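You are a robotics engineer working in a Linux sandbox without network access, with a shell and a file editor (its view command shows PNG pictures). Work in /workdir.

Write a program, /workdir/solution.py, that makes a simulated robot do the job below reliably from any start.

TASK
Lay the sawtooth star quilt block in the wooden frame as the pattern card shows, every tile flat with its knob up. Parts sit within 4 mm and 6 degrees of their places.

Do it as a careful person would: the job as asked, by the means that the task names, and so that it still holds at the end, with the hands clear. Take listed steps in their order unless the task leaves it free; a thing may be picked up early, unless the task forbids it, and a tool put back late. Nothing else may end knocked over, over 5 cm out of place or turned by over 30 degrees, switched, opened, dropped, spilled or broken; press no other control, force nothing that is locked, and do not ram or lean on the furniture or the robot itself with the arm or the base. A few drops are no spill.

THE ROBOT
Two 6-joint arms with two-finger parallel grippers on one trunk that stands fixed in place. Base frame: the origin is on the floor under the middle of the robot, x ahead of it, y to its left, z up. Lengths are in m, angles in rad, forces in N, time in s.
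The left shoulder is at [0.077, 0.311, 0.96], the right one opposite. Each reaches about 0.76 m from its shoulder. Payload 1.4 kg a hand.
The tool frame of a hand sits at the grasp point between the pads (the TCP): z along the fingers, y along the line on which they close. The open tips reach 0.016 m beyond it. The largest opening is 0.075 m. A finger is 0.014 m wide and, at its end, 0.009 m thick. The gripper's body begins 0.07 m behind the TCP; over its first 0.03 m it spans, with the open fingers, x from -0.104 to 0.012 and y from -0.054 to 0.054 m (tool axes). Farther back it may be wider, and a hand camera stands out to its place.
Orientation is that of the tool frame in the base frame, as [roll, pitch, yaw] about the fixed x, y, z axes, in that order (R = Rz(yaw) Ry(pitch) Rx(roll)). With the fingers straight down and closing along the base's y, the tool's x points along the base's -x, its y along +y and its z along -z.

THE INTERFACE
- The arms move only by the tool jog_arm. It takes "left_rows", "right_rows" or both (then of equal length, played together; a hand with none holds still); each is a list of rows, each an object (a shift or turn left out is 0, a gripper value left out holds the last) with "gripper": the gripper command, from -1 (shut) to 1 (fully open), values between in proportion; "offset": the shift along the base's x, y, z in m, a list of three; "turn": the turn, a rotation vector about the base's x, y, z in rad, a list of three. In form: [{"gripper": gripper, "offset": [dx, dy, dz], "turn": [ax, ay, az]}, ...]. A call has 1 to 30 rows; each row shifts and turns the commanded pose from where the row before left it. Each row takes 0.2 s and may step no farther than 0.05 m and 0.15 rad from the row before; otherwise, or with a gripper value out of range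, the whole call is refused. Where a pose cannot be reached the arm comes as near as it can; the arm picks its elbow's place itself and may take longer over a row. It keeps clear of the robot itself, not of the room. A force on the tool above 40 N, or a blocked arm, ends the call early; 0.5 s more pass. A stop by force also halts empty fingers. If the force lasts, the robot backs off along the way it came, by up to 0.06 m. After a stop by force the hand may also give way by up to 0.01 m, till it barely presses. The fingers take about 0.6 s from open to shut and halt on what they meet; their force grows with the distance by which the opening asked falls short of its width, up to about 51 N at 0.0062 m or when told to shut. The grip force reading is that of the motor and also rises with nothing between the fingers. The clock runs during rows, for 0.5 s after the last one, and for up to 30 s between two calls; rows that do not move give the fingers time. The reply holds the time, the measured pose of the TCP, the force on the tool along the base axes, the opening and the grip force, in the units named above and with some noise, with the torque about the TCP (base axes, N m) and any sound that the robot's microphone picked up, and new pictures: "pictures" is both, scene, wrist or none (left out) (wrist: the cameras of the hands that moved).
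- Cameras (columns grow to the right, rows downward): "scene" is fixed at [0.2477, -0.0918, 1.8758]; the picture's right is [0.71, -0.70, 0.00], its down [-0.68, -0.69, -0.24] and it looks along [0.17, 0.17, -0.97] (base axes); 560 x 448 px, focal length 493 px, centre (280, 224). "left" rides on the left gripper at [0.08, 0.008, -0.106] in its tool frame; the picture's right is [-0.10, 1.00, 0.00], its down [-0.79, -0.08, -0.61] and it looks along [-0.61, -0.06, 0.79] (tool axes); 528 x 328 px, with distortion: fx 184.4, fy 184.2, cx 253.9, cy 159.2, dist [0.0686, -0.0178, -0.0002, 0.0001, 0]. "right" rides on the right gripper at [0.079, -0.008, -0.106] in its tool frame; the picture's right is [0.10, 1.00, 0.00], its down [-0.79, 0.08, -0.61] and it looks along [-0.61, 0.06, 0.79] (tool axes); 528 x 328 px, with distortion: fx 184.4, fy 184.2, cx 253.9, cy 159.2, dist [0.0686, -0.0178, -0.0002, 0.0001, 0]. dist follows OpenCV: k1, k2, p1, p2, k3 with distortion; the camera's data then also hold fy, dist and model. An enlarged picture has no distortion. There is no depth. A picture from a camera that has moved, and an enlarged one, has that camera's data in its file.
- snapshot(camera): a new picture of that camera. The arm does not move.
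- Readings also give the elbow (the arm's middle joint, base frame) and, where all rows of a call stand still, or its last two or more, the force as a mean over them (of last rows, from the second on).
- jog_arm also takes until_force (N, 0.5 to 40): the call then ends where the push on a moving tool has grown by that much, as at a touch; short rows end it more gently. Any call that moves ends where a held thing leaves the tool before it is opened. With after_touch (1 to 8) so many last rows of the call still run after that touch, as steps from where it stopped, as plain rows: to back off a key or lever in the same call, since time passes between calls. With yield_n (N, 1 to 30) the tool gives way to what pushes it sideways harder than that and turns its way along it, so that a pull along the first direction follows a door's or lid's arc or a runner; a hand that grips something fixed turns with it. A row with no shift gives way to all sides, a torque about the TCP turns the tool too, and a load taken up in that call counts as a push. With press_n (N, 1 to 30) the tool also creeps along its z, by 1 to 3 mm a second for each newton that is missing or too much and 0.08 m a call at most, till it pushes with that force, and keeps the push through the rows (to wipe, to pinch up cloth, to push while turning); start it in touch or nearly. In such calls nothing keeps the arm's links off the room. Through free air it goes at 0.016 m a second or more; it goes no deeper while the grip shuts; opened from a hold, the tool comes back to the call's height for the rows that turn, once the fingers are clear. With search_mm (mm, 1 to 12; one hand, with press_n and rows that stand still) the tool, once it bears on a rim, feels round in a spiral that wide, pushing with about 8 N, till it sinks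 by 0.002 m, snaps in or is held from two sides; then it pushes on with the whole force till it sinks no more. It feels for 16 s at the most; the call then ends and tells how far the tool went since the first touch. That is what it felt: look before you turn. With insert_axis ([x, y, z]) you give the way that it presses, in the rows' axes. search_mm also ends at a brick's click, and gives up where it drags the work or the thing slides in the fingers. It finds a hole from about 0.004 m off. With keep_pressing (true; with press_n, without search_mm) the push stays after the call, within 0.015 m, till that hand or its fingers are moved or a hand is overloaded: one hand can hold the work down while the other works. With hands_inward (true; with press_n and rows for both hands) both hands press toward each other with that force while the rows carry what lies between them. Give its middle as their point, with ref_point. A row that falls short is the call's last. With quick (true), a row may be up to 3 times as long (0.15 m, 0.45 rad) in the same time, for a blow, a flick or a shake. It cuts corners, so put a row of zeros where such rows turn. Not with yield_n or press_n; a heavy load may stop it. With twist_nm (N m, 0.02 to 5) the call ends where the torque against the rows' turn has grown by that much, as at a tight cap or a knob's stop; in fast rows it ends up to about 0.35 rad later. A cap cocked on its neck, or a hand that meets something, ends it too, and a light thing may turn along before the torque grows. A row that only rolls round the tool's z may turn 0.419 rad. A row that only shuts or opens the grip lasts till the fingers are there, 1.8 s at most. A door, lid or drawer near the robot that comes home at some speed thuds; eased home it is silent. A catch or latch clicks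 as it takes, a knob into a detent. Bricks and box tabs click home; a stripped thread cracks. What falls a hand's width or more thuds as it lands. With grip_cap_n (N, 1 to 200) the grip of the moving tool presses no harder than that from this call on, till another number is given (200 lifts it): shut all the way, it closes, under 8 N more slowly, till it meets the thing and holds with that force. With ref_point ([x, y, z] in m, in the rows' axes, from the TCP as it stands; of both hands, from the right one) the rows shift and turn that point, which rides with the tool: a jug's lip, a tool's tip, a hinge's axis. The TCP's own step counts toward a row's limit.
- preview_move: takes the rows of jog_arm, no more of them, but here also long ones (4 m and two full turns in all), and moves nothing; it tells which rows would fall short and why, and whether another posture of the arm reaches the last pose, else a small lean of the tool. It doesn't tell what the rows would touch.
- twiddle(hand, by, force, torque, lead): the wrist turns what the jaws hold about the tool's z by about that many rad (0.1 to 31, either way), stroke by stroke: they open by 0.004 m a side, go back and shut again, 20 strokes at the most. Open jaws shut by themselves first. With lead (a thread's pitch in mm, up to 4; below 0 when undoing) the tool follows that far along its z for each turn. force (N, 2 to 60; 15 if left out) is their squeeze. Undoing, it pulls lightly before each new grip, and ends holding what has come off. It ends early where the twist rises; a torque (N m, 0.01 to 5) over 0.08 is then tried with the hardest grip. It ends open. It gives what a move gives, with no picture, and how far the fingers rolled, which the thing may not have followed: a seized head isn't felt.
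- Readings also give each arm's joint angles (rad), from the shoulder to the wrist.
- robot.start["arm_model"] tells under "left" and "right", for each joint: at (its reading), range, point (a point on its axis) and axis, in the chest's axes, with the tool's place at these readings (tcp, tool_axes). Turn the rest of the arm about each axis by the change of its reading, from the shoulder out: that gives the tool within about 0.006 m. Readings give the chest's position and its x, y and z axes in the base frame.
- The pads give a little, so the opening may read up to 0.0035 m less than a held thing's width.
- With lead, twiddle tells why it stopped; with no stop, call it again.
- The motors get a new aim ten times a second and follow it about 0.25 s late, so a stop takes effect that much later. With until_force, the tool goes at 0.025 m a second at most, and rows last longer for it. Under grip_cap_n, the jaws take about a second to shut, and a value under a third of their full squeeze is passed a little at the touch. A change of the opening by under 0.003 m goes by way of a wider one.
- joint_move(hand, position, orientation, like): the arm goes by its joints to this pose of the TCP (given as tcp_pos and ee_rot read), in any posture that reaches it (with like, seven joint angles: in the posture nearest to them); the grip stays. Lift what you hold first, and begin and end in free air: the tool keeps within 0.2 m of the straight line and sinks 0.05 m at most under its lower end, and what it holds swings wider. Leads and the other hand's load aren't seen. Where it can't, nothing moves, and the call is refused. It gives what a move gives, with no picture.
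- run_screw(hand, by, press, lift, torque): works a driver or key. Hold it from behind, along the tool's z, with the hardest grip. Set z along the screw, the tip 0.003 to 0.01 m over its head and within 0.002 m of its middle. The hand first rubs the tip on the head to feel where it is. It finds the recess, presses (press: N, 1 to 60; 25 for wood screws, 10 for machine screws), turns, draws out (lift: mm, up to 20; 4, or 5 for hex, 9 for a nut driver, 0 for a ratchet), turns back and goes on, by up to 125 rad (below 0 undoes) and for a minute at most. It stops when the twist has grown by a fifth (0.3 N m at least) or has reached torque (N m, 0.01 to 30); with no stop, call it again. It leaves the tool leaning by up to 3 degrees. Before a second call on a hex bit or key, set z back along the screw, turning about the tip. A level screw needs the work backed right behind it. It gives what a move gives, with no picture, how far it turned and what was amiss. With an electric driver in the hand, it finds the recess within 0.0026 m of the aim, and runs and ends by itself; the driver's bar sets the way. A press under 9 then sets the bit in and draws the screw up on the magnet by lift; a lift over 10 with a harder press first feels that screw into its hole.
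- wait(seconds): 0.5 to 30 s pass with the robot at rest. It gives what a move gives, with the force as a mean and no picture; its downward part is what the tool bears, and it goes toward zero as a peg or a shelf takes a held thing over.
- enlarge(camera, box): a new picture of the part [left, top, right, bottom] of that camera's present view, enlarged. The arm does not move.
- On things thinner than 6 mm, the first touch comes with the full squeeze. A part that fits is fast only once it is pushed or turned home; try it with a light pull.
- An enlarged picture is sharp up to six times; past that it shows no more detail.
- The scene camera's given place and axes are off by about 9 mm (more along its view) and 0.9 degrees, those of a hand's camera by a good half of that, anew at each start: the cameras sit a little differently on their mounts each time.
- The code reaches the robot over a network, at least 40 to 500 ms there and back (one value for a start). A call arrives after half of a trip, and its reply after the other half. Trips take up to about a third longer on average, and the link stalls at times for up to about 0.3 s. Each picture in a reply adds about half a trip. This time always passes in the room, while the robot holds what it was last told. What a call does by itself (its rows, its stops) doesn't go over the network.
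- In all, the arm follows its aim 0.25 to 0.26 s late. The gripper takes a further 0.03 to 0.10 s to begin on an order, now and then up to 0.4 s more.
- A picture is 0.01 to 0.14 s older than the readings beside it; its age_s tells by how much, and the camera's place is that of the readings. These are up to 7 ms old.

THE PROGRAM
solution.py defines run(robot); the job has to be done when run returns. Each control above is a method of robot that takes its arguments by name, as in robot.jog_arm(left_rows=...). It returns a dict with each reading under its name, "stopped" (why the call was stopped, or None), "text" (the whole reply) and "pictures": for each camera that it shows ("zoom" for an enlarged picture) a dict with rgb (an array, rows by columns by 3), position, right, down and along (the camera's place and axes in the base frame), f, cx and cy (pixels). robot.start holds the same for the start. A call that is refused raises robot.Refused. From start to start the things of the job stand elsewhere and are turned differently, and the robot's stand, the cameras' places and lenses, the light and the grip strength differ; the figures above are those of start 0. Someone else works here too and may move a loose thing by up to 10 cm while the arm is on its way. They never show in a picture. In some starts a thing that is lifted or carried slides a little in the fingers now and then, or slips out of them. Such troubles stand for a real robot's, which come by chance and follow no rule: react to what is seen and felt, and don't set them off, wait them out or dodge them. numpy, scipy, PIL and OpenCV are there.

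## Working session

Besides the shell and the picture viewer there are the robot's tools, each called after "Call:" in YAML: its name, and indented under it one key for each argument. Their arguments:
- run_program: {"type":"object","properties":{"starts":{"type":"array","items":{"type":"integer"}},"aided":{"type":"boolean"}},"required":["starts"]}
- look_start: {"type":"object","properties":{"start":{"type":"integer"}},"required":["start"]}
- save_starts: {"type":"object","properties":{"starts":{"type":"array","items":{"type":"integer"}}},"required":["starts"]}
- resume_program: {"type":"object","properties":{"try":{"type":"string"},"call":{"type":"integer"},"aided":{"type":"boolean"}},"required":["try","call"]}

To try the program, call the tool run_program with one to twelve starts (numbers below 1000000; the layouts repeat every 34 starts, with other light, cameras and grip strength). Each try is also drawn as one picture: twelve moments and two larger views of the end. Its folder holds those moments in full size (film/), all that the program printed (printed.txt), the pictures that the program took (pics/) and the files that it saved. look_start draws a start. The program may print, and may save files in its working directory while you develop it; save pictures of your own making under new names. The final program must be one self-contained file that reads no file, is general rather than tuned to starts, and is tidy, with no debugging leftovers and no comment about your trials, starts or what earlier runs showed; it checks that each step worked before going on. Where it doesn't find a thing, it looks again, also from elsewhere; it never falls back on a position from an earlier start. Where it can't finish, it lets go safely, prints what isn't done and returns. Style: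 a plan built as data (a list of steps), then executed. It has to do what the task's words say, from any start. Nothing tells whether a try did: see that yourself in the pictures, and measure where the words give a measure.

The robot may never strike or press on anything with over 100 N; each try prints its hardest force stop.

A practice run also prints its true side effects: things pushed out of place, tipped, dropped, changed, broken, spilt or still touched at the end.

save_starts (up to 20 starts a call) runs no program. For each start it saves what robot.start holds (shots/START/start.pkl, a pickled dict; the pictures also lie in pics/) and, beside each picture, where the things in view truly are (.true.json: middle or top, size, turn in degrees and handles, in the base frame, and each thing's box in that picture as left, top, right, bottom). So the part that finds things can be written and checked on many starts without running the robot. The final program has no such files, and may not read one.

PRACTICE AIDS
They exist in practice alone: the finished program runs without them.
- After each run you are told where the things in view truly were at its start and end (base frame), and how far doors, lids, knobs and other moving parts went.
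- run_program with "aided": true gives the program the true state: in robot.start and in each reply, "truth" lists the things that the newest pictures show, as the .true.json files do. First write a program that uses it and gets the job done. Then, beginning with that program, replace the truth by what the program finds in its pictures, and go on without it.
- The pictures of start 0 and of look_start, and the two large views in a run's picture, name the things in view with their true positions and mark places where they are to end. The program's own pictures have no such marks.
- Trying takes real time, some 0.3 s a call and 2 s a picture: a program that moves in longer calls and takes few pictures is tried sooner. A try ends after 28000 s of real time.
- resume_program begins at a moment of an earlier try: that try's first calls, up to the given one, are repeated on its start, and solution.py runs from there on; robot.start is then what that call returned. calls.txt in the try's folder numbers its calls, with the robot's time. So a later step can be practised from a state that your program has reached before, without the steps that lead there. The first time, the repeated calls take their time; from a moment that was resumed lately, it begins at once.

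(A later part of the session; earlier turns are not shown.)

```bash
cd /workdir && cat src/d_arm.py
```

```text
# ---------------------------------------------------------------- the arms

# Joints, from the trunk out: swing, shoulder, elbow, wrist pitch, wrist yaw, wrist roll.
ROOTS = {"left": np.array([0.06, 0.3, 0.96]), "right": np.array([0.06, -0.3, 0.96])}
OUTWARD = {"left": 1, "right": -1}
SHOULDER_OUT, UPPER_ARM, FOREARM, WRIST, STRAIGHT = 0.02, 0.264, 0.2522, 0.074, 0.2402
WRIST_TO_TCP = np.array([0.044, 0.0, 0.1663])
LOWER = np.array([-2.3, -1.3, STRAIGHT + 0.1, -1.46, -1.4, -1.96])
UPPER = np.array([2.3, 1.98, 2.85, 1.46, 1.4, 1.96])
SWING, SHOULDER, ELBOW, PITCH = range(4)
WELL_BENT, STRETCHED = 1.3, 1.0    # the straighter the elbow, the less finely it can be set

# A joint at rest sticks until its aim is farther off than its friction band. A brief pulse
# of the aim past a threshold moves it by a share of the excess; the first two need two rows.
BAND = np.array([0.007, 0.029, 0.017, 0.021, 0.017, 0.016])
BAND_MIDDLE = np.array([0, -0.003, -0.004, 0, 0, 0])
PULSE_THRESHOLD = np.array([0.009, 0.038, 0.028, 0.029, 0.026, 0.024])
PULSE_SHARE = np.array([0.8, 1.1, 0.5, 0.4, 0.35, 0.5])
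PULSE_SCATTER = np.array([0.0015, 0.0025, 0.003, 0.0012, 0.0015, 0.0015])
PULSE_LONG = np.array([1, 1, 0, 0, 0, 0])
PULSE_LIMIT = 0.026
PLAY = np.array([0.003, 0, 0, 0, 0, 0])     # how far each link lags behind its motor, either way

# The hand, in the tool frame. A finger: (z, x of its far edge, thickness), from the tip back.
FINGER = [(0.016, -0.0061, 0.0027), (-0.01, -0.0254, 0.0074), (-0.07, -0.07, 0.031)]
FINGER_NEAR = 0.0061
PALM = prism(np.array([[-0.104, -0.054], [0.012, -0.054], [0.012, 0.054], [-0.104, 0.054]]), -0.1, -0.07)
CAMERA = np.array([[x, y, z] for x, z in ((0.095, -0.094), (0.108, -0.111)) for y in (-0.03, 0, 0.03)])
WIDEST = 0.075


def hand_pose(place, heading, lean):
    """The fingers point down and, by lean, toward heading; the camera is behind them."""
    return flat_pose(place, heading) @ make_pose((0, np.pi - lean, 0))


def forward(side, joints):
    swing, upper, elbow, pitch, yaw, roll = joints
    angles = np.array([upper, upper + elbow - STRAIGHT, upper + elbow + pitch])
    links = np.array([UPPER_ARM, FOREARM, WRIST])
    wrist = (SHOULDER_OUT + links @ np.sin(angles), 0, links @ np.cos(angles))
    return (flat_pose(ROOTS[side], swing) @ make_pose((0, angles[2], 0), wrist) @ make_pose((-yaw, 0, 0))
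            @ make_pose((0, 0, roll)) @ make_pose(shift=WRIST_TO_TCP))


def inverse(side, hands):
    """The joints for one or many poses; out of reach, the elbow is bent the wrong way."""
    axes = hands[..., :3, :3]
    x, y, z = np.moveaxis(hands[..., :3, 3] - axes @ WRIST_TO_TCP - ROOTS[side], -1, 0)
    swing = np.arctan2(y, x)
    cos, sin = np.cos(swing)[..., None], np.sin(swing)[..., None]
    ahead, left = cos * axes[..., 0, :] + sin * axes[..., 1, :], cos * axes[..., 1, :] - sin * axes[..., 0, :]
    down = np.arctan2(ahead[..., 2], axes[..., 2, 2]) % (2 * np.pi)
    out, z = np.hypot(x, y) - SHOULDER_OUT - WRIST * np.sin(down), z - WRIST * np.cos(down)
    stretch = (out ** 2 + z ** 2 - UPPER_ARM ** 2 - FOREARM ** 2) / (2 * UPPER_ARM * FOREARM)
    bend = np.arccos(np.clip(stretch, -1, 1)) - np.maximum(stretch - 1, 0)
    upper = np.arctan2(out, z) - np.arctan2(FOREARM * np.sin(bend), UPPER_ARM + FOREARM * np.cos(bend))
    return np.stack([swing, upper, bend + STRAIGHT, down - upper - bend - STRAIGHT,
                     np.arcsin(np.clip(left[..., 2], -1, 1)), np.arctan2(left[..., 0], left[..., 1])], -1)


def reach_to(place):
    """The level distance of a place from the nearer arm's root."""
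    return min(norm((place - root)[:2]) for root in ROOTS.values())


def within_limits(joints, leeway):
    return np.clip(joints, LOWER - leeway, UPPER + leeway)


def gravity_levers(joints):
    """Roughly how the arm's weight bears on each joint."""
    upper, elbow, pitch = np.moveaxis(joints[..., 1:4], -1, 0)
    hand = 0.15 * np.sin(upper + elbow + pitch)
    fore = hand + 0.38 * np.sin(upper + elbow - STRAIGHT)
    return np.stack([0 * hand, fore + 0.53 * np.sin(upper), fore, hand, 0 * hand, 0 * hand], -1)


def finger_bodies(width):
    """Convex pieces of both fingers, in the tool frame."""
    slices = [[(x, width / 2 + y, z) for x in (far, FINGER_NEAR) for y in (0, thick)] for z, far, thick in FINGER]
    return [np.array(slices[i] + slices[i + 1]) * [1, sign, 1] for i in (0, 1) for sign in (1, -1)]


def off_stand(hands):
    """How far hands stay out of the space that the robot's own stand takes."""
    axes, places = np.swapaxes(hands[..., :3, :3], -1, -2), hands[..., None, :3, 3]
    camera, palm = CAMERA @ axes + places, PALM @ axes + places
    return np.minimum(np.maximum(camera[..., 0] - 0.162, camera[..., 2] - 0.862).min(-1),
                      palm[..., 0].min(-1) - 0.175)


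def finger_edges(width):
    """The outline of the open fingers as their own camera sees it."""
    (tip, far, thick), (back, back_far, back_thick) = FINGER[:2]
    corners = np.array([(back_far, 0, back), (far, 0, tip), (FINGER_NEAR, 0, tip), (FINGER_NEAR, thick, tip),
                        (FINGER_NEAR, back_thick, back)]) + [0, width / 2, 0]
    inward = np.array([(0, 1, 0), (0, 1, 0), (0, 0, -1), (0, -1, 0)])
    return np.vstack([edge(corners[i] * mirror, corners[i + 1] * mirror, inward[i] * mirror, number, COLOUR_ENDS)
                      for mirror in ([1, 1, 1], [1, -1, 1]) for i, number in enumerate((20, 10, 4, 20))])


class Calibration:
    """A Kalman filter over the small errors of both arms and over the frame's pose."""

    ARM_SPREAD = np.r_[0.004, 0.004, 0.004, 0.045, 0.025, 0.04, 0, 0.005, 0.017, 0.045, 0, 0,
                       np.repeat([0.004, 0.0005, 0.009, 0.003], 3)]
    PARTS = {"left": slice(0, 24), "right": slice(24, 48)}
    NOISE = np.repeat([0.003, 0.001], 3)

    def __init__(self):
        self.state = np.r_[np.zeros(48), 0.45, 0.0, 0.75, 0.0]
        self.covariance = np.diag(np.r_[self.ARM_SPREAD, self.ARM_SPREAD, 0.3, 0.3, 0.02, 1.0] ** 2)

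    def errors(self, side, state=None):
        """An arm's joint offsets, its sag, and the misplacement of its tool and of its root.

        The fingertips' place is read truer than their direction, so the root's place makes up for the wrist's pitch."""
        own = (self.state if state is None else state)[self.PARTS[side]]
        shift = own[21:] + (0.29 * own[PITCH], 0, 0)
        root = make_pose(own[18:21], ROOTS[side] + shift) @ make_pose(shift=-ROOTS[side])
        return own[:6], own[6:12], make_pose(own[12:15], own[15:18]), root

    def hand(self, side, joints, state=None):
        """Where the hand truly is when the joints read so."""
        offsets, sag, tool, root = self.errors(side, state)
        return root @ forward(side, joints + offsets + sag * gravity_levers(joints)) @ tool

    def joints(self, side, hands):
        offsets, sag, tool, root = self.errors(side)
        joints = inverse(side, inv(root) @ hands @ inv(tool)) - offsets
        return joints - sag * gravity_levers(joints)

    def frame(self, state=None):
        *place, yaw = (self.state if state is None else state)[48:]
        return flat_pose(place, yaw)

    def learn(self, side, joints, view, fit):
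        """Take in one sight of the frame."""
        seen = inv(view.hand) @ fit.pose

        def miss(state):
            return difference(self.hand(side, joints, state) @ seen, self.frame(state))

        error = miss(self.state)
        slopes = np.array([miss(self.state + step) - error for step in np.eye(52) * 1e-6]).T / 1e-6
        noise = np.diag(self.NOISE ** 2) + 4 * inv(fit.information)
        wander = [0.001, 0.001, 0, 0.006]
        spread = slopes @ self.covariance @ slopes.T + noise
        if error @ np.linalg.solve(spread, error) > 30:
            wander = [0.1, 0.1, 0, 0.5]
        self.covariance[48:, 48:] += np.diag(np.square(wander))
        gain = self.covariance @ slopes.T @ inv(slopes @ self.covariance @ slopes.T + noise)
        self.state = self.state - gain @ error
        self.covariance = self.covariance - gain @ slopes @ self.covariance


class Link:
    """The robot, with its newest readings."""

    def __init__(self, robot):
        self.robot, self.readings = robot, robot.start

    def call(self, control, **arguments):
        try:
            reply = getattr(self.robot, control)(**arguments)
        except self.robot.Refused as refusal:
            raise Trouble(f"{control} was refused: {refusal}") from None
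        if "left_tcp_pos" in reply:
            self.readings = reply
        return reply


def camera_pose(picture):
    axes = np.array([picture["right"], picture["down"], picture["along"]]).T
    return make_pose(Rotation.from_matrix(axes).as_rotvec(), picture["position"])


class Arm:
    """One arm: moves that allow for its joints' friction, its gripper and its camera."""

    def __init__(self, link, side, calibration):
        self.link, self.side, self.calibration = link, side, calibration
        picture = link.readings["pictures"][side]
        self.mount = inv(self.read_pose()) @ camera_pose(picture)
        self.lens, self.picture_size = picture, picture["rgb"].shape[1::-1]
        self.motors = self.joints = inverse(side, self.read_pose())
        self.aim, self.aim_sure = self.motors, False        # the commanded joints
        self.thresholds = np.array([PULSE_THRESHOLD] * 2)
        self.tile = self.grip = None    # the held tile and its pose in the tool frame

    def read_pose(self):
        turn = Rotation.from_euler("xyz", self.link.readings[f"{self.side}_ee_rot"])
        return make_pose(turn.as_rotvec(), self.link.readings[f"{self.side}_tcp_pos"])

    def call(self, control, **arguments):
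        """Use one of the robot's controls, and note where the motors and the links then stand."""
        reply = self.link.call(control, **arguments)
        self.motors = inverse(self.side, self.read_pose())
        self.joints = np.clip(self.joints, self.motors - PLAY, self.motors + PLAY)
        return reply

    @property
    def hand(self):
        return self.calibration.hand(self.side, self.joints)

    @property
    def width(self):
        return self.link.readings[f"{self.side}_gripper_width"]

    @property
    def gripping(self):
        """Whether the fingers stand as on a knob."""
        return 0.006 < self.width < 0.016

    def joints_for(self, hand):
        return within_limits(self.calibration.joints(self.side, hand), 0.03)

    def jacobian(self, point):
        """How a pose that rides with the tool moves with each joint."""
        joints, here = self.joints, self.hand @ point
        return np.array([difference(self.calibration.hand(self.side, joints + step) @ point, here)
                         for step in np.eye(6) * 1e-5]).T / 1e-5

    def take_command(self):
        """Give the arm an absolute aim where it stands; rows only count from the last aim, and so drift."""
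        aim = within_limits(self.motors + BAND_MIDDLE, 0.09)
        pose = forward(self.side, aim)
        with suppress(Trouble):
            self.call("joint_move", hand=self.side, position=pose[:3, 3].tolist(),
                      orientation=Rotation.from_matrix(pose[:3, :3]).as_euler("xyz").tolist(),
                      like=list(self.link.readings[f"{self.side}_joint angles"]))
            self.aim, self.aim_sure = aim, True
        record("commands", side=self.side, aim=aim, moved=self.motors + BAND_MIDDLE - aim, ok=self.aim is aim)  #D

    def rows_to(self, aim):
        """The fewest rows that take the commanded joints evenly to aim."""
        for parts in count(1):
            poses = [forward(self.side, joints) for joints in np.linspace(self.aim, aim, parts + 1)]
            steps = list(map(difference, poses[1:], poses))
            if all(norm(step[:3]) < 0.148 and norm(step[3:]) < 0.049 for step in steps):
                self.aim = aim
                return [{"turn": step[:3].tolist(), "offset": step[3:].tolist()} for step in steps]

    def send(self, aims, width=None):
        """Play joint aims, a row each. Tells why the arm stopped or fell short, if it did."""
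        if not self.aim_sure:
            self.take_command()
        rows = [row for aim in aims for row in self.rows_to(within_limits(aim, 0.09))]
        if width is not None:
            rows[0]["gripper"] = 2 * width / WIDEST - 1
        for first in range(0, len(rows), 30):
            reply = self.call("jog_arm", **{f"{self.side}_rows": rows[first:first + 30]})
            mishap = reply["stopped"] or ("out of reach" if "out of reach" in reply["text"] else None)
            if mishap:
                dbg("STOP", self.side, mishap[:200], [l[:250] for l in reply["text"].splitlines() if "out of reach" in l], self.joints)  #D
                self.aim, self.aim_sure = self.motors, False
                return mishap
        return None

    def set_width(self, width):
        self.send([self.motors + BAND_MIDDLE] * 3, width)

    def follow(self, path, width=None, pace=1.0):
        """Move through a finely spaced joint path, each aim led by the joint's friction."""
        poses = [forward(self.side, joints) for joints in path]
        steps = np.array(list(map(difference, poses[1:], poses)))
        lengths = np.maximum(norm(steps[:, :3], axis=1) / 0.11, norm(steps[:, 3:], axis=1) / 0.036) / pace
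        lengths = np.r_[0, np.cumsum(lengths + 1e-9)]
        speeds = np.array([0.5] + [1] * int(np.ceil(max(lengths[-1] - 1.35, 0))) + [0.6, 0.25])
        marks = np.cumsum(speeds) / speeds.sum() * lengths[-1]
        rows = np.array([np.interp(marks, lengths, joint) for joint in path.T]).T
        leads = (BAND + PLAY) * np.clip(np.diff(rows, axis=0, prepend=path[:1]) / 0.0003, -1, 1)
        aims = rows + BAND_MIDDLE + leads
        stopped = self.send([*aims, aims[-1]], width)
        record("moves", side=self.side, start=path[0], goal=path[-1], lead=leads[-1], aim=aims[-1], q=self.joints, stopped=stopped, last=rows[-1] - rows[-2])  #D
        if stopped and norm(difference(self.read_pose(), poses[-1])[3:]) > 0.02:
            raise Trouble(f"the {self.side} arm was stopped: {stopped}")

    def straight(self, start, end):
        """The joint path on which the hand goes straight between two poses."""
        step = difference(end, start)
        return self.joints_for(np.array([nudged(start, step * share) for share in np.linspace(0, 1, 9)]))

    def slide(self, hand, width=None):
        """A short, slow, straight move."""
        path = self.straight(self.hand, hand)
        self.follow(np.vstack([self.joints, path[1:]]), width, 0.5)

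    def lowest(self, hand):
        bodies = [*finger_bodies(self.width)[:2], PALM, CAMERA]
        if self.tile:
            bodies.append(apply(self.grip, tile_body(self.tile.kind)))
        return apply(hand, np.vstack(bodies))[:, 2].min()

    def travel(self, hand, clearance, width=None):
        """Go up to where all of the hand is above clearance, across, and down to a pose."""
        def above(pose):
            return raised(pose, max(clearance - self.lowest(pose), 0))

        up, down = self.straight(self.hand, above(self.hand)), self.straight(above(hand), hand)
        across = np.linspace(up[-1], down[0], 40)
        for joints in across[1:-1]:
            for _ in range(3):
                passing = self.calibration.hand(self.side, joints)
                joints[SHOULDER] -= max(clearance - self.lowest(passing), 0) / 0.45
                joints[[ELBOW, PITCH]] += np.array([-1, 1]) * max(0.008 - off_stand(passing), 0) / 0.2
        self.follow(np.vstack([self.joints, up[1:], across, down]), width)
        self.take_command()

    def pulse(self, step, free=True):
        """Turn the joints by a few milliradians each; in free air, learn their thresholds from it."""
        step = step / max(1, abs(step).max() / PULSE_LIMIT)
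        step = step + (step != 0) * (np.sign(step) * PLAY + self.joints - self.motors)
        start, which = self.motors, ((step > 0).astype(int), np.arange(6))
        swing = np.sign(step) * self.thresholds[which] + step / PULSE_SHARE
        middle = start + BAND_MIDDLE
        self.send([middle, middle + swing * PULSE_LONG, middle + swing, middle])
        if free and start[ELBOW] > STRETCHED:
            short = (step - (self.motors - start)) * np.sign(step) / PULSE_SHARE
            self.thresholds[which] += np.clip(0.5 * short, -0.004, 0.004)
            self.thresholds = np.clip(self.thresholds, 0.4 * PULSE_THRESHOLD, PULSE_THRESHOLD + 0.025)
        record("pulses", side=self.side, start=start, step=step, swing=swing, got=self.motors - start, free=free)  #D

    def heave(self, height):
        """Raise or lower the hand a little by the shoulder alone, whose arc is true whatever the friction."""
        self.pulse(np.eye(6)[SHOULDER] * height / self.jacobian(np.eye(4))[5, SHOULDER], free=False)

    def trim(self, point, goal, weights, pulses=4, free=True):
        """Pulse a pose that rides with the tool toward goal, till its weighted error is under 1.

        Each pulse uses the set of joints that promises the least error, their scatter included."""
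        for _ in range(pulses):
            error = weights @ difference(goal, self.hand @ point)
            if norm(error) < 1:
                break
            slopes = weights @ self.jacobian(point)
            options = []
            for used in np.ndindex(*[2] * 6):
                part = slopes * used
                step = np.linalg.solve(part.T @ part + np.eye(6) / 0.04 ** 2, part.T @ error)
                cost = norm(error - part @ step) ** 2 + norm(part * PULSE_SCATTER) ** 2 + norm(step / 0.04) ** 2
                options.append((cost, step))
            step = min(options, key=lambda option: option[0])[1]
            if not step.any():
                break
            self.pulse(step, free)

    def look(self, toward=None, span=None):
        """A picture: the whole, or a part span pixels wide about a place in the tool frame."""
        size = np.array(self.picture_size)
        box = [0, 0, *size.tolist()]
        if toward is not None:
            local = apply(inv(self.mount), toward)
            middle = local[:2] / max(local[2], 0.01) * self.lens["f"] + [self.lens["cx"], self.lens["cy"]]
            part = size * np.clip(span / size[0], 1 / 6, 1)
            corner = np.clip(middle - part / 2, 0, size - part)
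            box = np.r_[corner, corner + part].astype(int).tolist()
        picture = self.call("enlarge", camera=self.side, box=box)["pictures"]["zoom"]
        hand = self.hand
        view = View(picture, hand @ self.mount, hand)
        view.hidden = view.covering([apply(hand, body) for body in [*finger_bodies(self.width), PALM]])
        record("views", side=self.side, q=self.joints, width=self.width, picture=picture, camera=view.camera, hand=hand, grip=self.grip, frame=self.calibration.frame(), time=self.link.readings["time_s"])  #D
        return view

    def look_at(self, place, size):
        """A picture of about this size around a place."""
        toward = apply(inv(self.hand), place)
        return self.look(toward, size * self.lens["f"] / apply(inv(self.mount), toward)[2])

    def sight_held(self, view):
        """The fit of the held tile in the tool frame, taken to lie in the plane that it had."""
        fit = fit_flat(view, self.tile.colour, view.hand @ self.grip, 0.003)
        fit.pose = inv(view.hand) @ fit.pose
        dbg("held", fit.support, fit.samples, 1000 * difference(fit.pose, self.grip), self.width)  #D
        return fit

    def check_grip(self, view=None):
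        """Make sure that the tile is still held and, with a picture, that it has not slid.

        The picture also refines what it tells whatever the tile's distance: its yaw and its place sideways."""
        if not self.gripping:
            raise Trouble(f"the {self.tile.colour} tile has left the fingers")
        fit = view and self.sight_held(view)
        if fit and fit.support > 0.3:
            slip = difference(fit.pose, self.grip)
            if norm(slip[:3]) > 0.06 or norm(slip[3:]) > 0.0011:
                self.grip = fit.pose
                raise Trouble(f"the {self.tile.colour} tile has slid in the fingers")
            self.grip = nudged(self.grip, slip * [0.5, 0.5, 0.5, 0, 0.5, 0])

    def find_fingers(self):
        """Correct the camera's place on the hand by where it sees the open fingers."""
        view = self.look((0, 0, 0.005), 200)
        edges = finger_edges(self.width)
        slack = np.repeat([0.004, 0.02], 3)
        fit = fit_from_afar(view, view.hand, lambda eye: edges, "white", 0.016, slack, 0 * view.hidden)
        dbg("fingers", self.side, fit.support, 1000 * (inv(view.hand) @ fit.pose)[:3, 3])  #D
        if fit.support < 0.8:
            return False
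        self.mount[:3, 3] -= (inv(view.hand) @ fit.pose)[:3, 3]
        return True
```

```bash
cd /workdir && cat src/e_routes.py
```

```text
# ---------------------------------------------------------------- choosing grasps and routes

HEADINGS = np.arange(24) * np.pi / 12
LEANS = np.radians([-20, -10, 0, 6, 12, 18, 24, 30, 35, 40, 44, 47])
HOVER = 0.03            # of a hand over its place at a tile
OPENING = 0.03          # of the fingers about a knob
PAD = make_pose(shift=(0, 0, 0.009))    # where the fingers hold a knob, in the tool frame
RELAY_COST = 2.5        # of setting a tile down on its way, to take it anew
FAR = 0.62              # from the nearer arm's root
EASY_GRASP, HARDEST_GRASP = 2.8, 5.5    # a tile that costs more to grasp is first drawn in, or swept aside

# Shoves: the way of the shut fingertips from the foot of a tile's knob, outward, to the left and up.
# A draw is short, so that a tile which catches on something is not tipped over.
DRAW, SWEEP_LEFT, SWEEP_RIGHT = 0, 1, -1
SWEEPS = (SWEEP_LEFT, SWEEP_RIGHT)
STROKES = {DRAW: np.array([(0.011, 0, 0.02), (0.011, 0, 0.012), (-0.005, 0, 0.012)]),
           **{way: np.array([(0.007, -0.023, 0.005), (0.007, -0.009, 0.005), (-0.007, 0.026, 0.005)]) * (1, way, 1)
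              for way in SWEEPS}}
# Their variants: to which side the hand is rolled, how it slants, a shift of the stroke, and a cost.
VARIANTS = {DRAW: [(side, 0, (-short, 0, 0), 500 * short) for short in (0, 0.004) for side in (1, -1)],
            **{way: [(way, 0.3, (0, 0, 0), -0.8), (way, 0.15, (0, 0, 0), -0.4), (way, 0, (0, 0, 0), 0),
                     (way, 0, (-0.003, 0, 0.004), 2)] for way in SWEEPS}}
DRAW_PRESS = 0.008      # so much lower the fingers aim while they rest on the knob
SHOVE_LEANS = np.radians([25, 35, 40, 45, 48, 51, 54, 56, 58, 60, 62, 64, 66])


def grasp_pose(heading, lean):
    """The hand's pose in a tile's axes: the pads on the knob, the tips just over the tile."""
    tips = (FINGER[0][0] - PAD[2, 3]) * np.cos(lean) + FINGER_NEAR * abs(np.sin(lean))
    return hand_pose((0, 0, TILE_THICK + 0.0025 + tips), heading, lean) @ inv(PAD)


def run_up(hand):
    """The pose from which a hand slides in to this one: higher, and the farther back the more it leans."""
    return make_pose(shift=UP * HOVER - hand[:3, 2] * [0.02, 0.02, 0]) @ hand


def squeezed(grip):
    """A tile's pose in the tool frame once the pads have centred its knob and set it straight between them."""
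    middle = make_pose(shift=UP * (TILE_THICK + KNOB_TOP) / 2)
    knob = grip @ middle
    return nudged(knob, np.r_[np.cross(knob[:3, 2], (0, -knob[1, 2], 0)), 0, -knob[1, 3], 0]) @ inv(middle)


def shoves(arm, pose, way):
    """The hand's poses in shoves of a tile, by the point of the stroke, the variant and the lean.

    The hand is rolled on its side, where it reaches farther."""
    x, y, _ = pose[:3, 3] - ROOTS[arm.side]
    return np.array([[[flat_pose(apply(pose, UP * TILE_THICK), np.arctan2(y, x) + side * slant)
                       @ hand_pose(point + shift, 0, lean) @ make_pose((0, 0, side * np.pi / 2), -UP * FINGER[0][0])
                       for lean in SHOVE_LEANS] for side, slant, shift, _ in VARIANTS[way]] for point in STROKES[way]])


GRASPS = np.array([[grasp_pose(heading, lean) for lean in LEANS] for heading in HEADINGS])
FRONT = PALM[4:] * [1, 0.88, 1]      # the palm is narrower while the fingers are not wide open
BULK = np.vstack([CAMERA, *np.linspace(FRONT, np.roll(FRONT, 1, 0), 3, endpoint=False)])
TIPS = np.array([(x, sign * (OPENING / 2 + thick / 2), z) for z, far, thick in FINGER[:2]
                 for x in (far, FINGER_NEAR) for sign in (1, -1)])


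@dataclass
class Room:
    """What a hand has to keep clear of."""
    frame: np.ndarray
    card: np.ndarray
    tiles: list         # their poses
    spoiled: list       # the arms and poses with which something has failed

    def clearance(self, points):
        """How far the points stay off the board, the frame, the tiles and the card."""
        x, y, z = np.moveaxis(apply(inv(self.frame), points), -1, 0)
        clear = np.minimum(z, np.maximum(np.maximum(abs(x), abs(y)) - FRAME_OUTER, z - FRAME_TOP))
        for pose in self.tiles:
            off = points - pose[:3, 3]
            clear = np.minimum(clear, np.maximum(norm(off[..., :2], axis=-1) - 0.025, off[..., 2] - KNOB_TOP))
        if self.card is not None:
            x, y, z = np.moveaxis(apply(inv(self.card), points), -1, 0)
            clear = np.minimum(clear, np.max([abs(y) - 1.4 * CARD_BLOCK, x - 0.8 * CARD_BLOCK, z], 0))
        return clear

    def cost(self, arm, hands, fineness=4):
        """How awkward each of these poses is for an arm; infinite if it cannot take it."""
        joints = arm.calibration.joints(arm.side, hands)
        easy = np.clip(joints, LOWER + [0.3, 0.2, 0, 0.3, 0.3, 0.3], UPPER - 0.3)
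        cost = 6 * ((joints - easy) ** 2).sum(-1) + joints[..., 4:] ** 2 @ [0.6, 0.06] + 3 * (1 + hands[..., 2, 2])
        cost += fineness * np.maximum(WELL_BENT - joints[..., ELBOW], 0) ** 2
        cost[((joints < LOWER) | (joints > UPPER)).any(-1)] = np.inf
        reached = np.isfinite(cost)
        hands = hands[reached]
        axes, places = np.swapaxes(hands[:, :3, :3], 1, 2), hands[:, None, :3, 3]
        clear = np.minimum(self.clearance(BULK @ axes + places).min(-1), off_stand(hands))
        crowding = np.where(clear > 0.002, 2 * np.maximum(1 - clear / 0.03, 0) ** 2, np.inf)
        for pose in self.tiles:
            off = TIPS @ axes + places - apply(pose, UP * KNOB_TOP)
            crowding += 2 * ((norm(off[..., :2], axis=-1) < KNOB_RADIUS + 0.006) & (off[..., 2] < 0.003)).any(-1)
        for other, pose in self.spoiled:
            if other is arm:
                crowding += 1.5 * np.exp(-norm((hands - pose) * [2, 2, 2, 25], axis=(1, 2)) ** 2)
        cost[reached] += crowding
        return cost

    def slot_cost(self, arm, hands):
        """The same at a slot, where the hand has to be set finely, and has a poor view if it leans far."""
        return self.cost(arm, hands, 12) + 14 * np.maximum(hands[..., 2, 2] + np.cos(0.61), 0) / np.sin(0.61)

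    def grasp_cost(self, arms, pose):
        return min(self.cost(arm, pose @ GRASPS).min() for arm in arms)

    def shove_cost(self, arm, pose, way):
        """The same for the shoves of a tile, with a cost for each other tile that they would push."""
        hands = shoves(arm, pose, way)
        start, end = hands[[0, -1]][..., :3, 3]
        pushed = sum(norm(end + 0.3 * (end - start) - other[:3, 3], axis=-1) < 0.04 for other in self.tiles)
        return self.cost(arm, hands).max(0) + 1.5 * pushed + np.array([[extra] for *_, extra in VARIANTS[way]])

    def shove_costs(self, arms, pose, way):
        """The least cost of such a shove by each arm."""
        return {arm: self.shove_cost(arm, pose, way).min() for arm in arms}

    def sweep_side(self, arms, pose):
        """To which side a tile has the shortest way to a place where it can be grasped."""
        def remoteness(shift):
            moved = make_pose(shift=(0, shift, 0)) @ pose
            return min(self.grasp_cost(arms, moved), 100 * reach_to(moved[:3, 3])) + 8 * abs(shift)

        return SWEEP_LEFT if min(np.arange(-0.275, 0.3, 0.05), key=remoteness) > 0 else SWEEP_RIGHT


class Routes:
    """The least costs of getting a tile into a slot.

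    It goes in from the first of the spots, the frame's plate; the others serve on the way there,
    and for a tile that is not due yet."""

    def __init__(self, arms, room, slot, spots, due, plate_free):
        self.room, self.due = room, due
        self.goals = room.frame @ np.array(slot.turns())
        self.rests = np.array([[flat_pose(place, yaw) for yaw in HEADINGS] for place, _ in spots])
        self.inserting = {arm: room.slot_cost(arm, self.goals[:, None, None] @ GRASPS).min(0) for arm in arms}
        turned = (np.arange(len(HEADINGS))[:, None] + np.arange(len(HEADINGS))) % len(HEADINGS)
        # Costs by spot, the tile's yaw, the grasp's heading and its lean.
        at_spots = {arm: room.cost(arm, self.rests[:, :1, None] @ GRASPS)[:, turned] for arm in arms}
        relays = RELAY_COST + np.array([[extra] for _, extra in spots])

        def lying(onward):
            """By spot and yaw, the cost from there on."""
            return np.minimum(relays + np.min([(at_spots[arm] + onward[arm]).min((2, 3)) for arm in arms], 0), 100)

        def carrying():
            """By arm and grasp, the cost of setting the tile down and from there on."""
            return {arm: (at_spots[arm] + self.lying[..., None, None]).min((0, 1)) for arm in arms}

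        self.lying, straight_in = np.full(self.rests.shape[:2], 100.0), lying(self.inserting)[0]
        for _ in range(3):
            self.lying = lying(carrying())
            self.lying[0] = np.minimum(self.lying[0], straight_in)
        if not due:
            self.lying[0] = 1000
            self.lying[0] = lying(carrying())[0] if plate_free else 1000
        self.carrying = carrying()

    def onward(self, arm, from_plate):
        """The cost of the rest of the way, by the grasp with which an arm takes the tile."""
        return np.minimum(self.carrying[arm], self.inserting[arm] if from_plate and self.due else np.inf)

    def destination(self, arm, exact):
        """Where the arm best puts the tile that it holds, and whether that is the slot."""
        inserting = self.room.slot_cost(arm, self.goals @ inv(arm.grip)) + (0 if exact and self.due else np.inf)
        resting = self.room.cost(arm, self.rests @ inv(arm.grip)) + self.lying
        costs = np.r_[inserting, resting.ravel()]
        if not np.isfinite(costs.min()):
            raise Trouble("there is nowhere to put the tile")
        best = costs.argmin()
        return [*self.goals, *self.rests.reshape(-1, 4, 4)][best], best < len(self.goals)
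```

```bash
cd /workdir && sed -n 1,360p src/f_job.py
```

```text
# ---------------------------------------------------------------- the job

CARRY_HEIGHT = 0.052        # over the board
LINE_UP_HEIGHT = 0.005      # of a tile over the frame's rim
MOVES_PER_SLOT, MOVES_TO_GATHER = 18, 50
DODGES = 0.0007 * np.array([[0, 0, 0], [1, 1, 0], [-1, -1, 0], [1, -1, 0]])    # for a tile that does not go in
# Places to look at: in the base frame for the frame; from the frame for the card and the tiles.
FRAME_LOOKOUTS = [(0.42, -0.03), (0.45, -0.2), (0.45, 0.15), (0.55, 0.0), (0.3, 0.0)]
CARD_LOOKOUTS = [(0.3, 0), (0.3, 0.15), (0.3, -0.15), (0.2, 0), (0.4, 0), (0.25, 0.35), (0.25, -0.35)]
TILE_LOOKOUTS = [(-0.08, 0.3), (0.17, 0.32), (0.2, 0.0), (-0.12, 0.0), (-0.08, -0.3), (0.17, -0.32)]
MORE_LOOKOUTS = [(x, y) for y in (-0.5, -0.18, 0.18, 0.5) for x in (-0.15, 0.05, 0.27)]


@contextmanager
def starting_afresh():
    """Report a trouble; the loop round this then goes on from whatever state things are in."""
    try:
        yield
    except Trouble as trouble:
        print(f"Trying again: {trouble}.")
        dbg("TROUBLE", trouble)  #D


class Job:
    def __init__(self, robot):
        self.link, self.calibration = Link(robot), Calibration()
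        self.arms = [Arm(self.link, side, self.calibration) for side in ROOTS]
        self.slots = block_slots()
        self.tiles = []         # the loose tiles that are known
        self.ground = []        # places where tiles have lain, so the table is there
        self.card = None
        self.doubted = []       # the slots whose tiles may have been pushed
        self.spoiled = []       # the arms and poses with which something has failed
        self.working = None     # the arm that is out over the table
        import debug; debug.CLOCK[0] = lambda: self.link.readings["time_s"]  #D

    # ------------------------------------------------------------ getting about

    @property
    def frame(self):
        return self.calibration.frame()

    def laid(self):
        return [slot for slot in self.slots if slot.laid is not None]

    def in_frame(self, pose):
        return abs(apply(inv(self.frame), pose[:3, 3])[:2]).max() < FRAME_OUTER

    def inside(self):
        """The loose tiles in the frame, the highest first."""
        return sorted((tile for tile in self.tiles if self.in_frame(tile.pose)), key=lambda tile: -tile.pose[2, 3])

    def on_plate(self, pose):
        return apart(pose, self.frame) < 0.03 and tilt_of(pose) < 0.13

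    def room(self, without=None):
        return self.room_with([tile for tile in self.tiles if tile is not without], self.spoiled)

    def room_with(self, tiles, spoiled=()):
        """The room as it would be with just these loose tiles."""
        poses = [tile.pose for tile in tiles] + [self.frame @ slot.laid for slot in self.laid()]
        return Room(self.frame, self.card, poses, spoiled)

    def go(self, arm, hand, width=None):
        """Travel to a pose, once the other arm is out of the way."""
        if self.working not in (arm, None):
            self.park(self.working)
        self.working = arm
        arm.travel(hand, self.frame[2, 3] + CARRY_HEIGHT, width)

    def park(self, arm):
        rest = forward(arm.side, [0.7 * OUTWARD[arm.side], 0.1, 1.75, 1.29, 0, 0])
        arm.travel(rest, self.frame[2, 3] + 2 * CARRY_HEIGHT)
        self.working = None if self.working is arm else self.working

    def look_over(self, place, standoff, arms=None, swing=0.0):
        """Point the camera of the better placed arm at a place, turned by swing from straight on."""
        back = make_pose(shift=(0, 0, -standoff))
        hands = np.array([hand_pose(place, heading, lean) @ back for heading in HEADINGS
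                          for lean in np.radians([0, 10, 20, 30, 40, 50])])
        options = []
        for arm in arms or self.arms:
            rolls = self.calibration.joints(arm.side, hands)[:, 5]
            costs = self.room().cost(arm, hands) + (rolls - swing) ** 2 + 0.3 * (arm is not self.working)
            options.append((costs.min(), arm, hands[costs.argmin()]))
        cost, arm, hand = min(options, key=lambda option: option[0])
        if not np.isfinite(cost):
            return self.look_over(place, standoff + 0.06, arms, swing) if standoff < 0.5 else None
        self.go(arm, hand, None if arm.tile else WIDEST)
        return arm

    # ------------------------------------------------------------ finding things

    def knobs(self, frame, but=None):
        return [apply(frame @ slot.laid, knob_body()) for slot in self.laid() if slot is not but]

    def sight_frame(self, arm, view, error, search=False):
        """The frame's pose as this picture shows it, or None. The calibration and the view learn from it."""
        guess = spot_frame(view, self.frame[2, 3]) if search else self.frame
        loose = self.tiles + ([Tile(arm.tile.colour, view.hand @ arm.grip)] if arm.tile else [])
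        bodies = [body for tile in loose if self.in_frame(tile.pose) for body in tile.bodies()]
        fit = fit_frame(view, guess, error, bodies + self.knobs(guess))
        spread = np.sqrt(np.diag(inv(fit.information)))
        dbg("frame", fit.support, fit.samples, 1000 * difference(fit.pose, self.frame), "sd", 1000 * spread)  #D
        if fit.support < 0.6 or fit.samples < 100 or tilt_of(fit.pose) > 0.15 or spread[3:].max() > 0.004:
            return None
        quarters = round((yaw_of(self.frame) - yaw_of(fit.pose)) / (np.pi / 2))
        fit.pose = fit.pose @ flat_pose((0, 0, 0), quarters * np.pi / 2)
        self.calibration.learn(arm.side, arm.joints, view, fit)
        change = arm.hand @ inv(view.hand)
        view.hand, view.camera = arm.hand, change @ view.camera
        return change @ fit.pose

    def sight_over_frame(self, arm):
        """A picture from close over the frame, and the frame's pose in it."""
        expected = inv(arm.hand) @ self.frame
        view = arm.look((0.008, 0, 0.026), 320)
        frame = self.sight_frame(arm, view, 0.007)
        if frame is None:
            view = arm.look()
            frame = self.sight_frame(arm, view, 0.025)
        if frame is None:
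            self.find_frame([arm])
        if frame is None or apart(frame, arm.hand @ expected) > 0.015:
            raise Trouble("the frame is not where it was")
        return view, frame

    def find_frame(self, arms=None):
        """Look for the frame where it was last seen, then all over the table."""
        for place in [self.frame[:2, 3], *FRAME_LOOKOUTS]:
            arm = self.look_over((*place, self.frame[2, 3]), 0.22, arms)
            if arm and self.sight_frame(arm, arm.look(), 0.02, search=True) is not None:
                return
        raise Trouble("the frame was not found")

    def calibrate(self, arm):
        """Learn where an arm's camera sits and how its readings err."""
        for place in FRAME_LOOKOUTS:
            if self.look_over((*place, self.frame[2, 3]), 0.22, [arm]) and arm.find_fingers():
                break
        else:
            raise Trouble(f"the {arm.side} camera does not make out its fingers")
        if self.sight_frame(arm, arm.look(), 0.02, search=True) is None:
            self.find_frame([arm])
        for standoff, swing in ((0.12, 1.2), (0.12, -1.2), (0.1, 0)):
            self.look_over(self.frame[:3, 3], standoff, [arm], swing)
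            view = arm.look_at(self.frame[:3, 3], 0.4)
            if self.sight_frame(arm, view, 0.02) is None:
                self.sight_frame(arm, arm.look(), 0.02, search=True)

    def read_card(self):
        for offset in CARD_LOOKOUTS:
            arm = self.look_over(self.frame[:3, 3] + (*offset, 0.08), 0.36)
            if not arm:
                continue
            wide = arm.look()
            for outline in many_coloured(wide)[:3]:
                ray = np.r_[(outline.mean(0) - wide.centre) / wide.f, 1]
                view = arm.look(apply(arm.mount, ray), 2.6 * np.ptp(outline, axis=0).max())
                for block in filter(None, (read_block(view, shape, self.slots) for shape in many_coloured(view))):
                    self.card, colours = block
                    for slot, colour in zip(self.slots, colours):
                        slot.colour = colour
                    dbg("card", self.card[:3, 3], self.card[:3, 2], view.camera[:3, 3], [c[0] for c in colours])  #D
                    return
        raise Trouble("the pattern card could not be read")

    def missing(self, colour):
        """How many tiles of a colour are neither laid nor known to lie about."""
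        wanted = sum(slot.colour == colour and slot.laid is None for slot in self.slots)
        return wanted - sum(tile.colour == colour for tile in self.tiles)

    def unknown_patches(self, view, colour):
        """Places with a patch of a colour that no known thing accounts for."""
        known = [tile.pose for tile in self.tiles if tile.colour == colour]
        known += [self.frame @ slot.laid for slot in self.laid() if slot.colour == colour]
        outline = OUTLINES[KIND_OF[colour]]
        bodies = [apply(pose, prism(outline * 1.35, -0.003, TILE_THICK + 0.003)) for pose in known]
        if colour == "yellow":
            sunflower = prism(ring(12)[:, :2] * (PLATE_HALF + 0.003), FRAME_TOP, FRAME_TOP + 0.001)
            bodies.append(apply(self.frame, sunflower))
        places = colour_patches(view, colour, self.frame[2, 3] + 0.005, view.covering(bodies))
        return [place for place in places
                if place[0] > 0.1 and reach_to(place) < 0.8 and apply(inv(self.card), place)[2] > -0.02]

    def sunk(self, pose):
        """Whether a loose tile may lie down between the frame's rim and its plate."""
        return self.in_frame(pose) and apart(pose, self.frame) > PLATE_HALF

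    def note_tile(self, view, colour, place):
        """Add the tile that a picture shows near place to the known ones."""
        fit = spot_tile(view, colour, place - UP * 0.005, 0.03, self.sunk(flat_pose(place)))
        height = fit.pose[2, 3] - self.frame[2, 3]
        dbg("spot", colour, fit.support, fit.samples, fit.pose[:3, 3] * 1000, np.degrees(tilt_of(fit.pose)), np.degrees(yaw_of(fit.pose)))  #D
        if fit.support < 0.45 or fit.samples < 45 or not -0.035 < height < 0.05 or tilt_of(fit.pose) > 0.9:
            return
        if any(slot.colour == colour and apart(self.frame @ slot.laid, fit.pose) < 0.012 for slot in self.laid()):
            return
        self.tiles = [tile for tile in self.tiles if tile.colour != colour or apart(tile.pose, fit.pose) > 0.02]
        self.tiles.append(Tile(colour, fit.pose))
        self.ground.append(fit.pose[:2, 3])

    def scan(self, arm):
        """Look closely at whatever the arm's camera shows that may be an unknown tile."""
        wide, tried = arm.look(), []
        while True:
            places = [(colour, place) for colour in KIND_OF if self.missing(colour) > 0
                      for place in self.unknown_patches(wide, colour)
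                      if norm(wide.local(place)) < 0.55 and all(norm(place - other) > 0.015 for other in tried)]
            if not places:
                return
            place = min((place for _, place in places), key=lambda place: norm(wide.local(place)))
            view = arm.look_at(place, 0.26)
            tried.append(place)
            for colour, other in places:
                if other is place or view.sees(view.project(other + ring(6) * 0.035)[None]).all():
                    tried.append(other)
                    self.note_tile(view, colour, other)

    def survey(self, lookouts=TILE_LOOKOUTS):
        """Look over the table till all tiles are known."""
        for offset in lookouts:
            if all(self.missing(colour) <= 0 for colour in KIND_OF):
                return
            arm = self.look_over(self.frame[:3, 3] + (*offset, 0), 0.22)
            if arm:
                self.scan(arm)
        dbg("missing", [self.missing(colour) for colour in KIND_OF])  #D

    def search_near(self, place):
        """Find a tile again that is no longer where it was. On the sunflower, a yellow one makes no patch."""
        self.survey([place[:2] - self.frame[:2, 3]])
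        arm = self.missing("yellow") > 0 and self.look_over(self.frame[:3, 3], 0.12)
        if arm:
            plate = apply(self.frame, UP * (FRAME_TOP + 0.005))
            self.note_tile(arm.look_at(plate, 0.2), "yellow", plate)
        self.survey()

    def sight_tile(self, arm, tile, error):
        """Measure a loose tile anew; one that is gone is searched for.

        On the plate, whose height the same picture tells, the measure is exact."""
        view, frame = None, None
        if self.on_plate(tile.pose):
            view, frame = self.sight_over_frame(arm)
        view = view or arm.look_at(apply(tile.pose, UP * TILE_THICK), 0.17)
        near = [other for other in self.tiles if other is not tile and apart(other.pose, tile.pose) < 0.1]
        view.hidden = view.covering([body for other in near for body in other.bodies()])
        sunk = self.sunk(tile.pose)
        fit = fit_loose(view, tile.colour, [tile.pose], min(error, 0.008), slack_of(0.15, 0.2, 0.01, 0.01), sunk)
        if fit.support < 0.64:
            other = spot_tile(view, tile.colour, tile.pose[:3, 3], 0.03 + error, sunk)
            fit = other if other.support > fit.support + 0.05 and tilt_of(other.pose) < 0.9 else fit
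        dbg("tile", tile.colour, fit.support, fit.samples, 1000 * difference(fit.pose, tile.pose))  #D
        if fit.support < 0.4 or fit.samples < 35:
            self.tiles.remove(tile)
            self.search_near(tile.pose[:3, 3])
            raise Trouble(f"a {tile.colour} tile is not where it was")
        if frame is not None and self.on_plate(fit.pose):
            seat = inv(frame) @ fit.pose
            fit = fit_flat(view, tile.colour, frame @ flat_pose((*seat[:2, 3], FRAME_TOP), yaw_of(seat)), 0.003)
            dbg("plate", fit.support, fit.samples, 1000 * difference(inv(frame) @ fit.pose, seat))  #D
        tile.pose = min(Slot(tile.kind, fit.pose).turns(), key=lambda pose: norm(pose - tile.pose))

    # ------------------------------------------------------------ taking and setting down

    def free_spots(self, tile):
        """Places to set a tile down, the plate first, each with a cost.

        That is least close to the frame and out of the way to the tiles that lie far out."""
        frame, radius = self.frame, norm(OUTLINES[tile.kind], axis=1).max()
        ground = cv2.convexHull(np.float32([*self.ground, *square_outline(FRAME_OUTER, frame[:3, 3])]))
        taken = [underside(other.kind, other.pose) for other in self.tiles]
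        taken.append(apply(frame, np.c_[square_outline(FRAME_OUTER), np.zeros(4)]))
        taken = [np.float32(outline[:, :2]) for outline in taken]
        far = [other.pose[:3, 3] for other in self.tiles if other is not tile and reach_to(other.pose[:3, 3]) > FAR]
        spots = [(apply(frame, UP * FRAME_TOP), 0.0)]
        for x, y in product(np.arange(-0.21, 0.22, 0.03), np.arange(-0.39, 0.4, 0.03)):
            place = frame[:3, 3] + (x, y, 0)
            if (cv2.pointPolygonTest(ground, place[:2], False) > 0
                    and all(cv2.pointPolygonTest(outline, place[:2], True) < -radius - 0.01 for outline in taken)):
                outlying = abs(x - 0.02) + radius > 0.155 or abs(y) + radius > 0.32
                spots.append((place, 4 * outlying + 2 * any(norm(place - other) < 0.2 for other in far)))
        return spots

    def routes(self, tile, slot):
        """The routes of a tile into this slot or, if it is not due there, later into its own next one."""
        own = [other for other in self.slots if other.colour == tile.colour]
        inside = self.inside()
        due = slot in own and inside in ([], [tile])
        slot = slot if slot in own else min(own, key=lambda other: other.laid is not None)
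        room = self.room(tile if tile in inside else None)
        return Routes(self.arms, room, slot, self.free_spots(tile), due, plate_free=not inside)

    def way_cost(self, arm, tile, routes, hands):
        """The cost of a tile's whole way if an arm takes it in each of these poses."""
        return self.room(tile).cost(arm, hands) + routes.onward(arm, self.on_plate(tile.pose))

    def hover(self, arm, tile, poses_at, costs_at, width):
        """Bring the hand over the cheapest of the poses that it may take at a tile. Gives that pose's index."""
        for attempt in range(4):
            hands = poses_at(tile.pose)
            costs = costs_at(tile.pose) + min(attempt, 1) * norm(hands[..., :3, :3] - arm.hand[:3, :3], axis=(-1, -2))
            if not np.isfinite(costs.min()):
                raise Trouble(f"the {arm.side} arm cannot get at the {tile.colour} tile")
            choice = np.unravel_index(costs.argmin(), costs.shape)
            off = difference(run_up(hands[choice]), arm.hand)
            if attempt and norm(off[:3]) < 0.3 and norm(off[3:5]) < 0.014:
                dbg("grasp", arm.side, costs.min(), np.degrees(np.pi - tilt_of(inv(tile.pose) @ hands[choice])), arm.joints_for(hands[choice]))  #D
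                return choice
            self.go(arm, run_up(hands[choice]), width)
            self.sight_tile(arm, tile, 0.015)
        self.spoiled.append((arm, hands[choice]))
        raise Trouble(f"the {arm.side} hand does not come over the {tile.colour} tile")

    def straddle(self, arm, tile, grasp):
        """Bring the open fingers about a tile's knob; grasp is their pose in the tile's axes.

        The hand is trimmed into place; on a stretched arm it slides in anew till it is near enough."""
        stretched = arm.joints_for(tile.pose @ grasp)[ELBOW] < STRETCHED
        across, along, _ = grasp[:3, 1]
        axes = (tile.pose @ flat_pose((0, 0, 0), np.arctan2(-across, along)))[:3, :3].T
        tolerances = [0.06, 0.1, 0.1, 0.003, 0.006, 0.0028] if stretched else [0.025, 0.08, 0.08, 0.002, 0.004, 0.0016]
        weights = block_diag(axes, axes) / np.array(tolerances)[:, None]
        allowance = UP * (-0.001 if stretched else 0.003)
        arm.slide(make_pose(shift=allowance) @ tile.pose @ grasp)
        for rounds_left in (3, 2, 1, 0):
            self.sight_tile(arm, tile, 0.005)
            error = difference(tile.pose @ grasp @ PAD, arm.hand @ PAD)
            dbg("pick error", stretched, norm(weights @ error), 1000 * axes @ error[:3], 1000 * axes @ error[3:])  #D
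            if norm(error[3:]) > 0.025:
                raise Trouble(f"the {tile.colour} tile has moved")
            if norm(weights @ error) < 1.4 or not rounds_left:
                return
            if stretched:
                allowance = allowance + 0.5 * np.clip(error[3:], -0.005, 0.005)
                arm.slide(run_up(tile.pose @ grasp))
                arm.slide(make_pose(shift=allowance) @ tile.pose @ grasp)
            else:
                arm.trim(PAD, tile.pose @ grasp @ PAD, weights, 3)

    def pick(self, arm, tile, routes):
        """Take a tile by its knob. Tells whether its pose in the fingers is known exactly."""
        choice = self.hover(arm, tile, lambda pose: pose @ GRASPS,
                            lambda pose: self.way_cost(arm, tile, routes, pose @ GRASPS), OPENING)
        self.straddle(arm, tile, GRASPS[choice])
        grip = squeezed(inv(arm.hand) @ tile.pose)
        dbg("unsqueezed", 1000 * difference(inv(arm.hand) @ tile.pose, grip))  #D
        arm.set_width(0.0)
        if not arm.gripping:
            dbg("width", arm.width)  #D
            self.spoiled.append((arm, arm.hand))
            self.back_off(arm)
            raise Trouble(f"the fingers missed the knob of a {tile.colour} tile")
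        self.tiles.remove(tile)
        arm.tile, arm.grip = tile, grip
        exact = self.on_plate(tile.pose)
        if exact:
            fit = arm.sight_held(arm.look(apply(grip, UP * TILE_THICK), 230))
            exact = fit.support > 0.4 and fit.samples > 35
```

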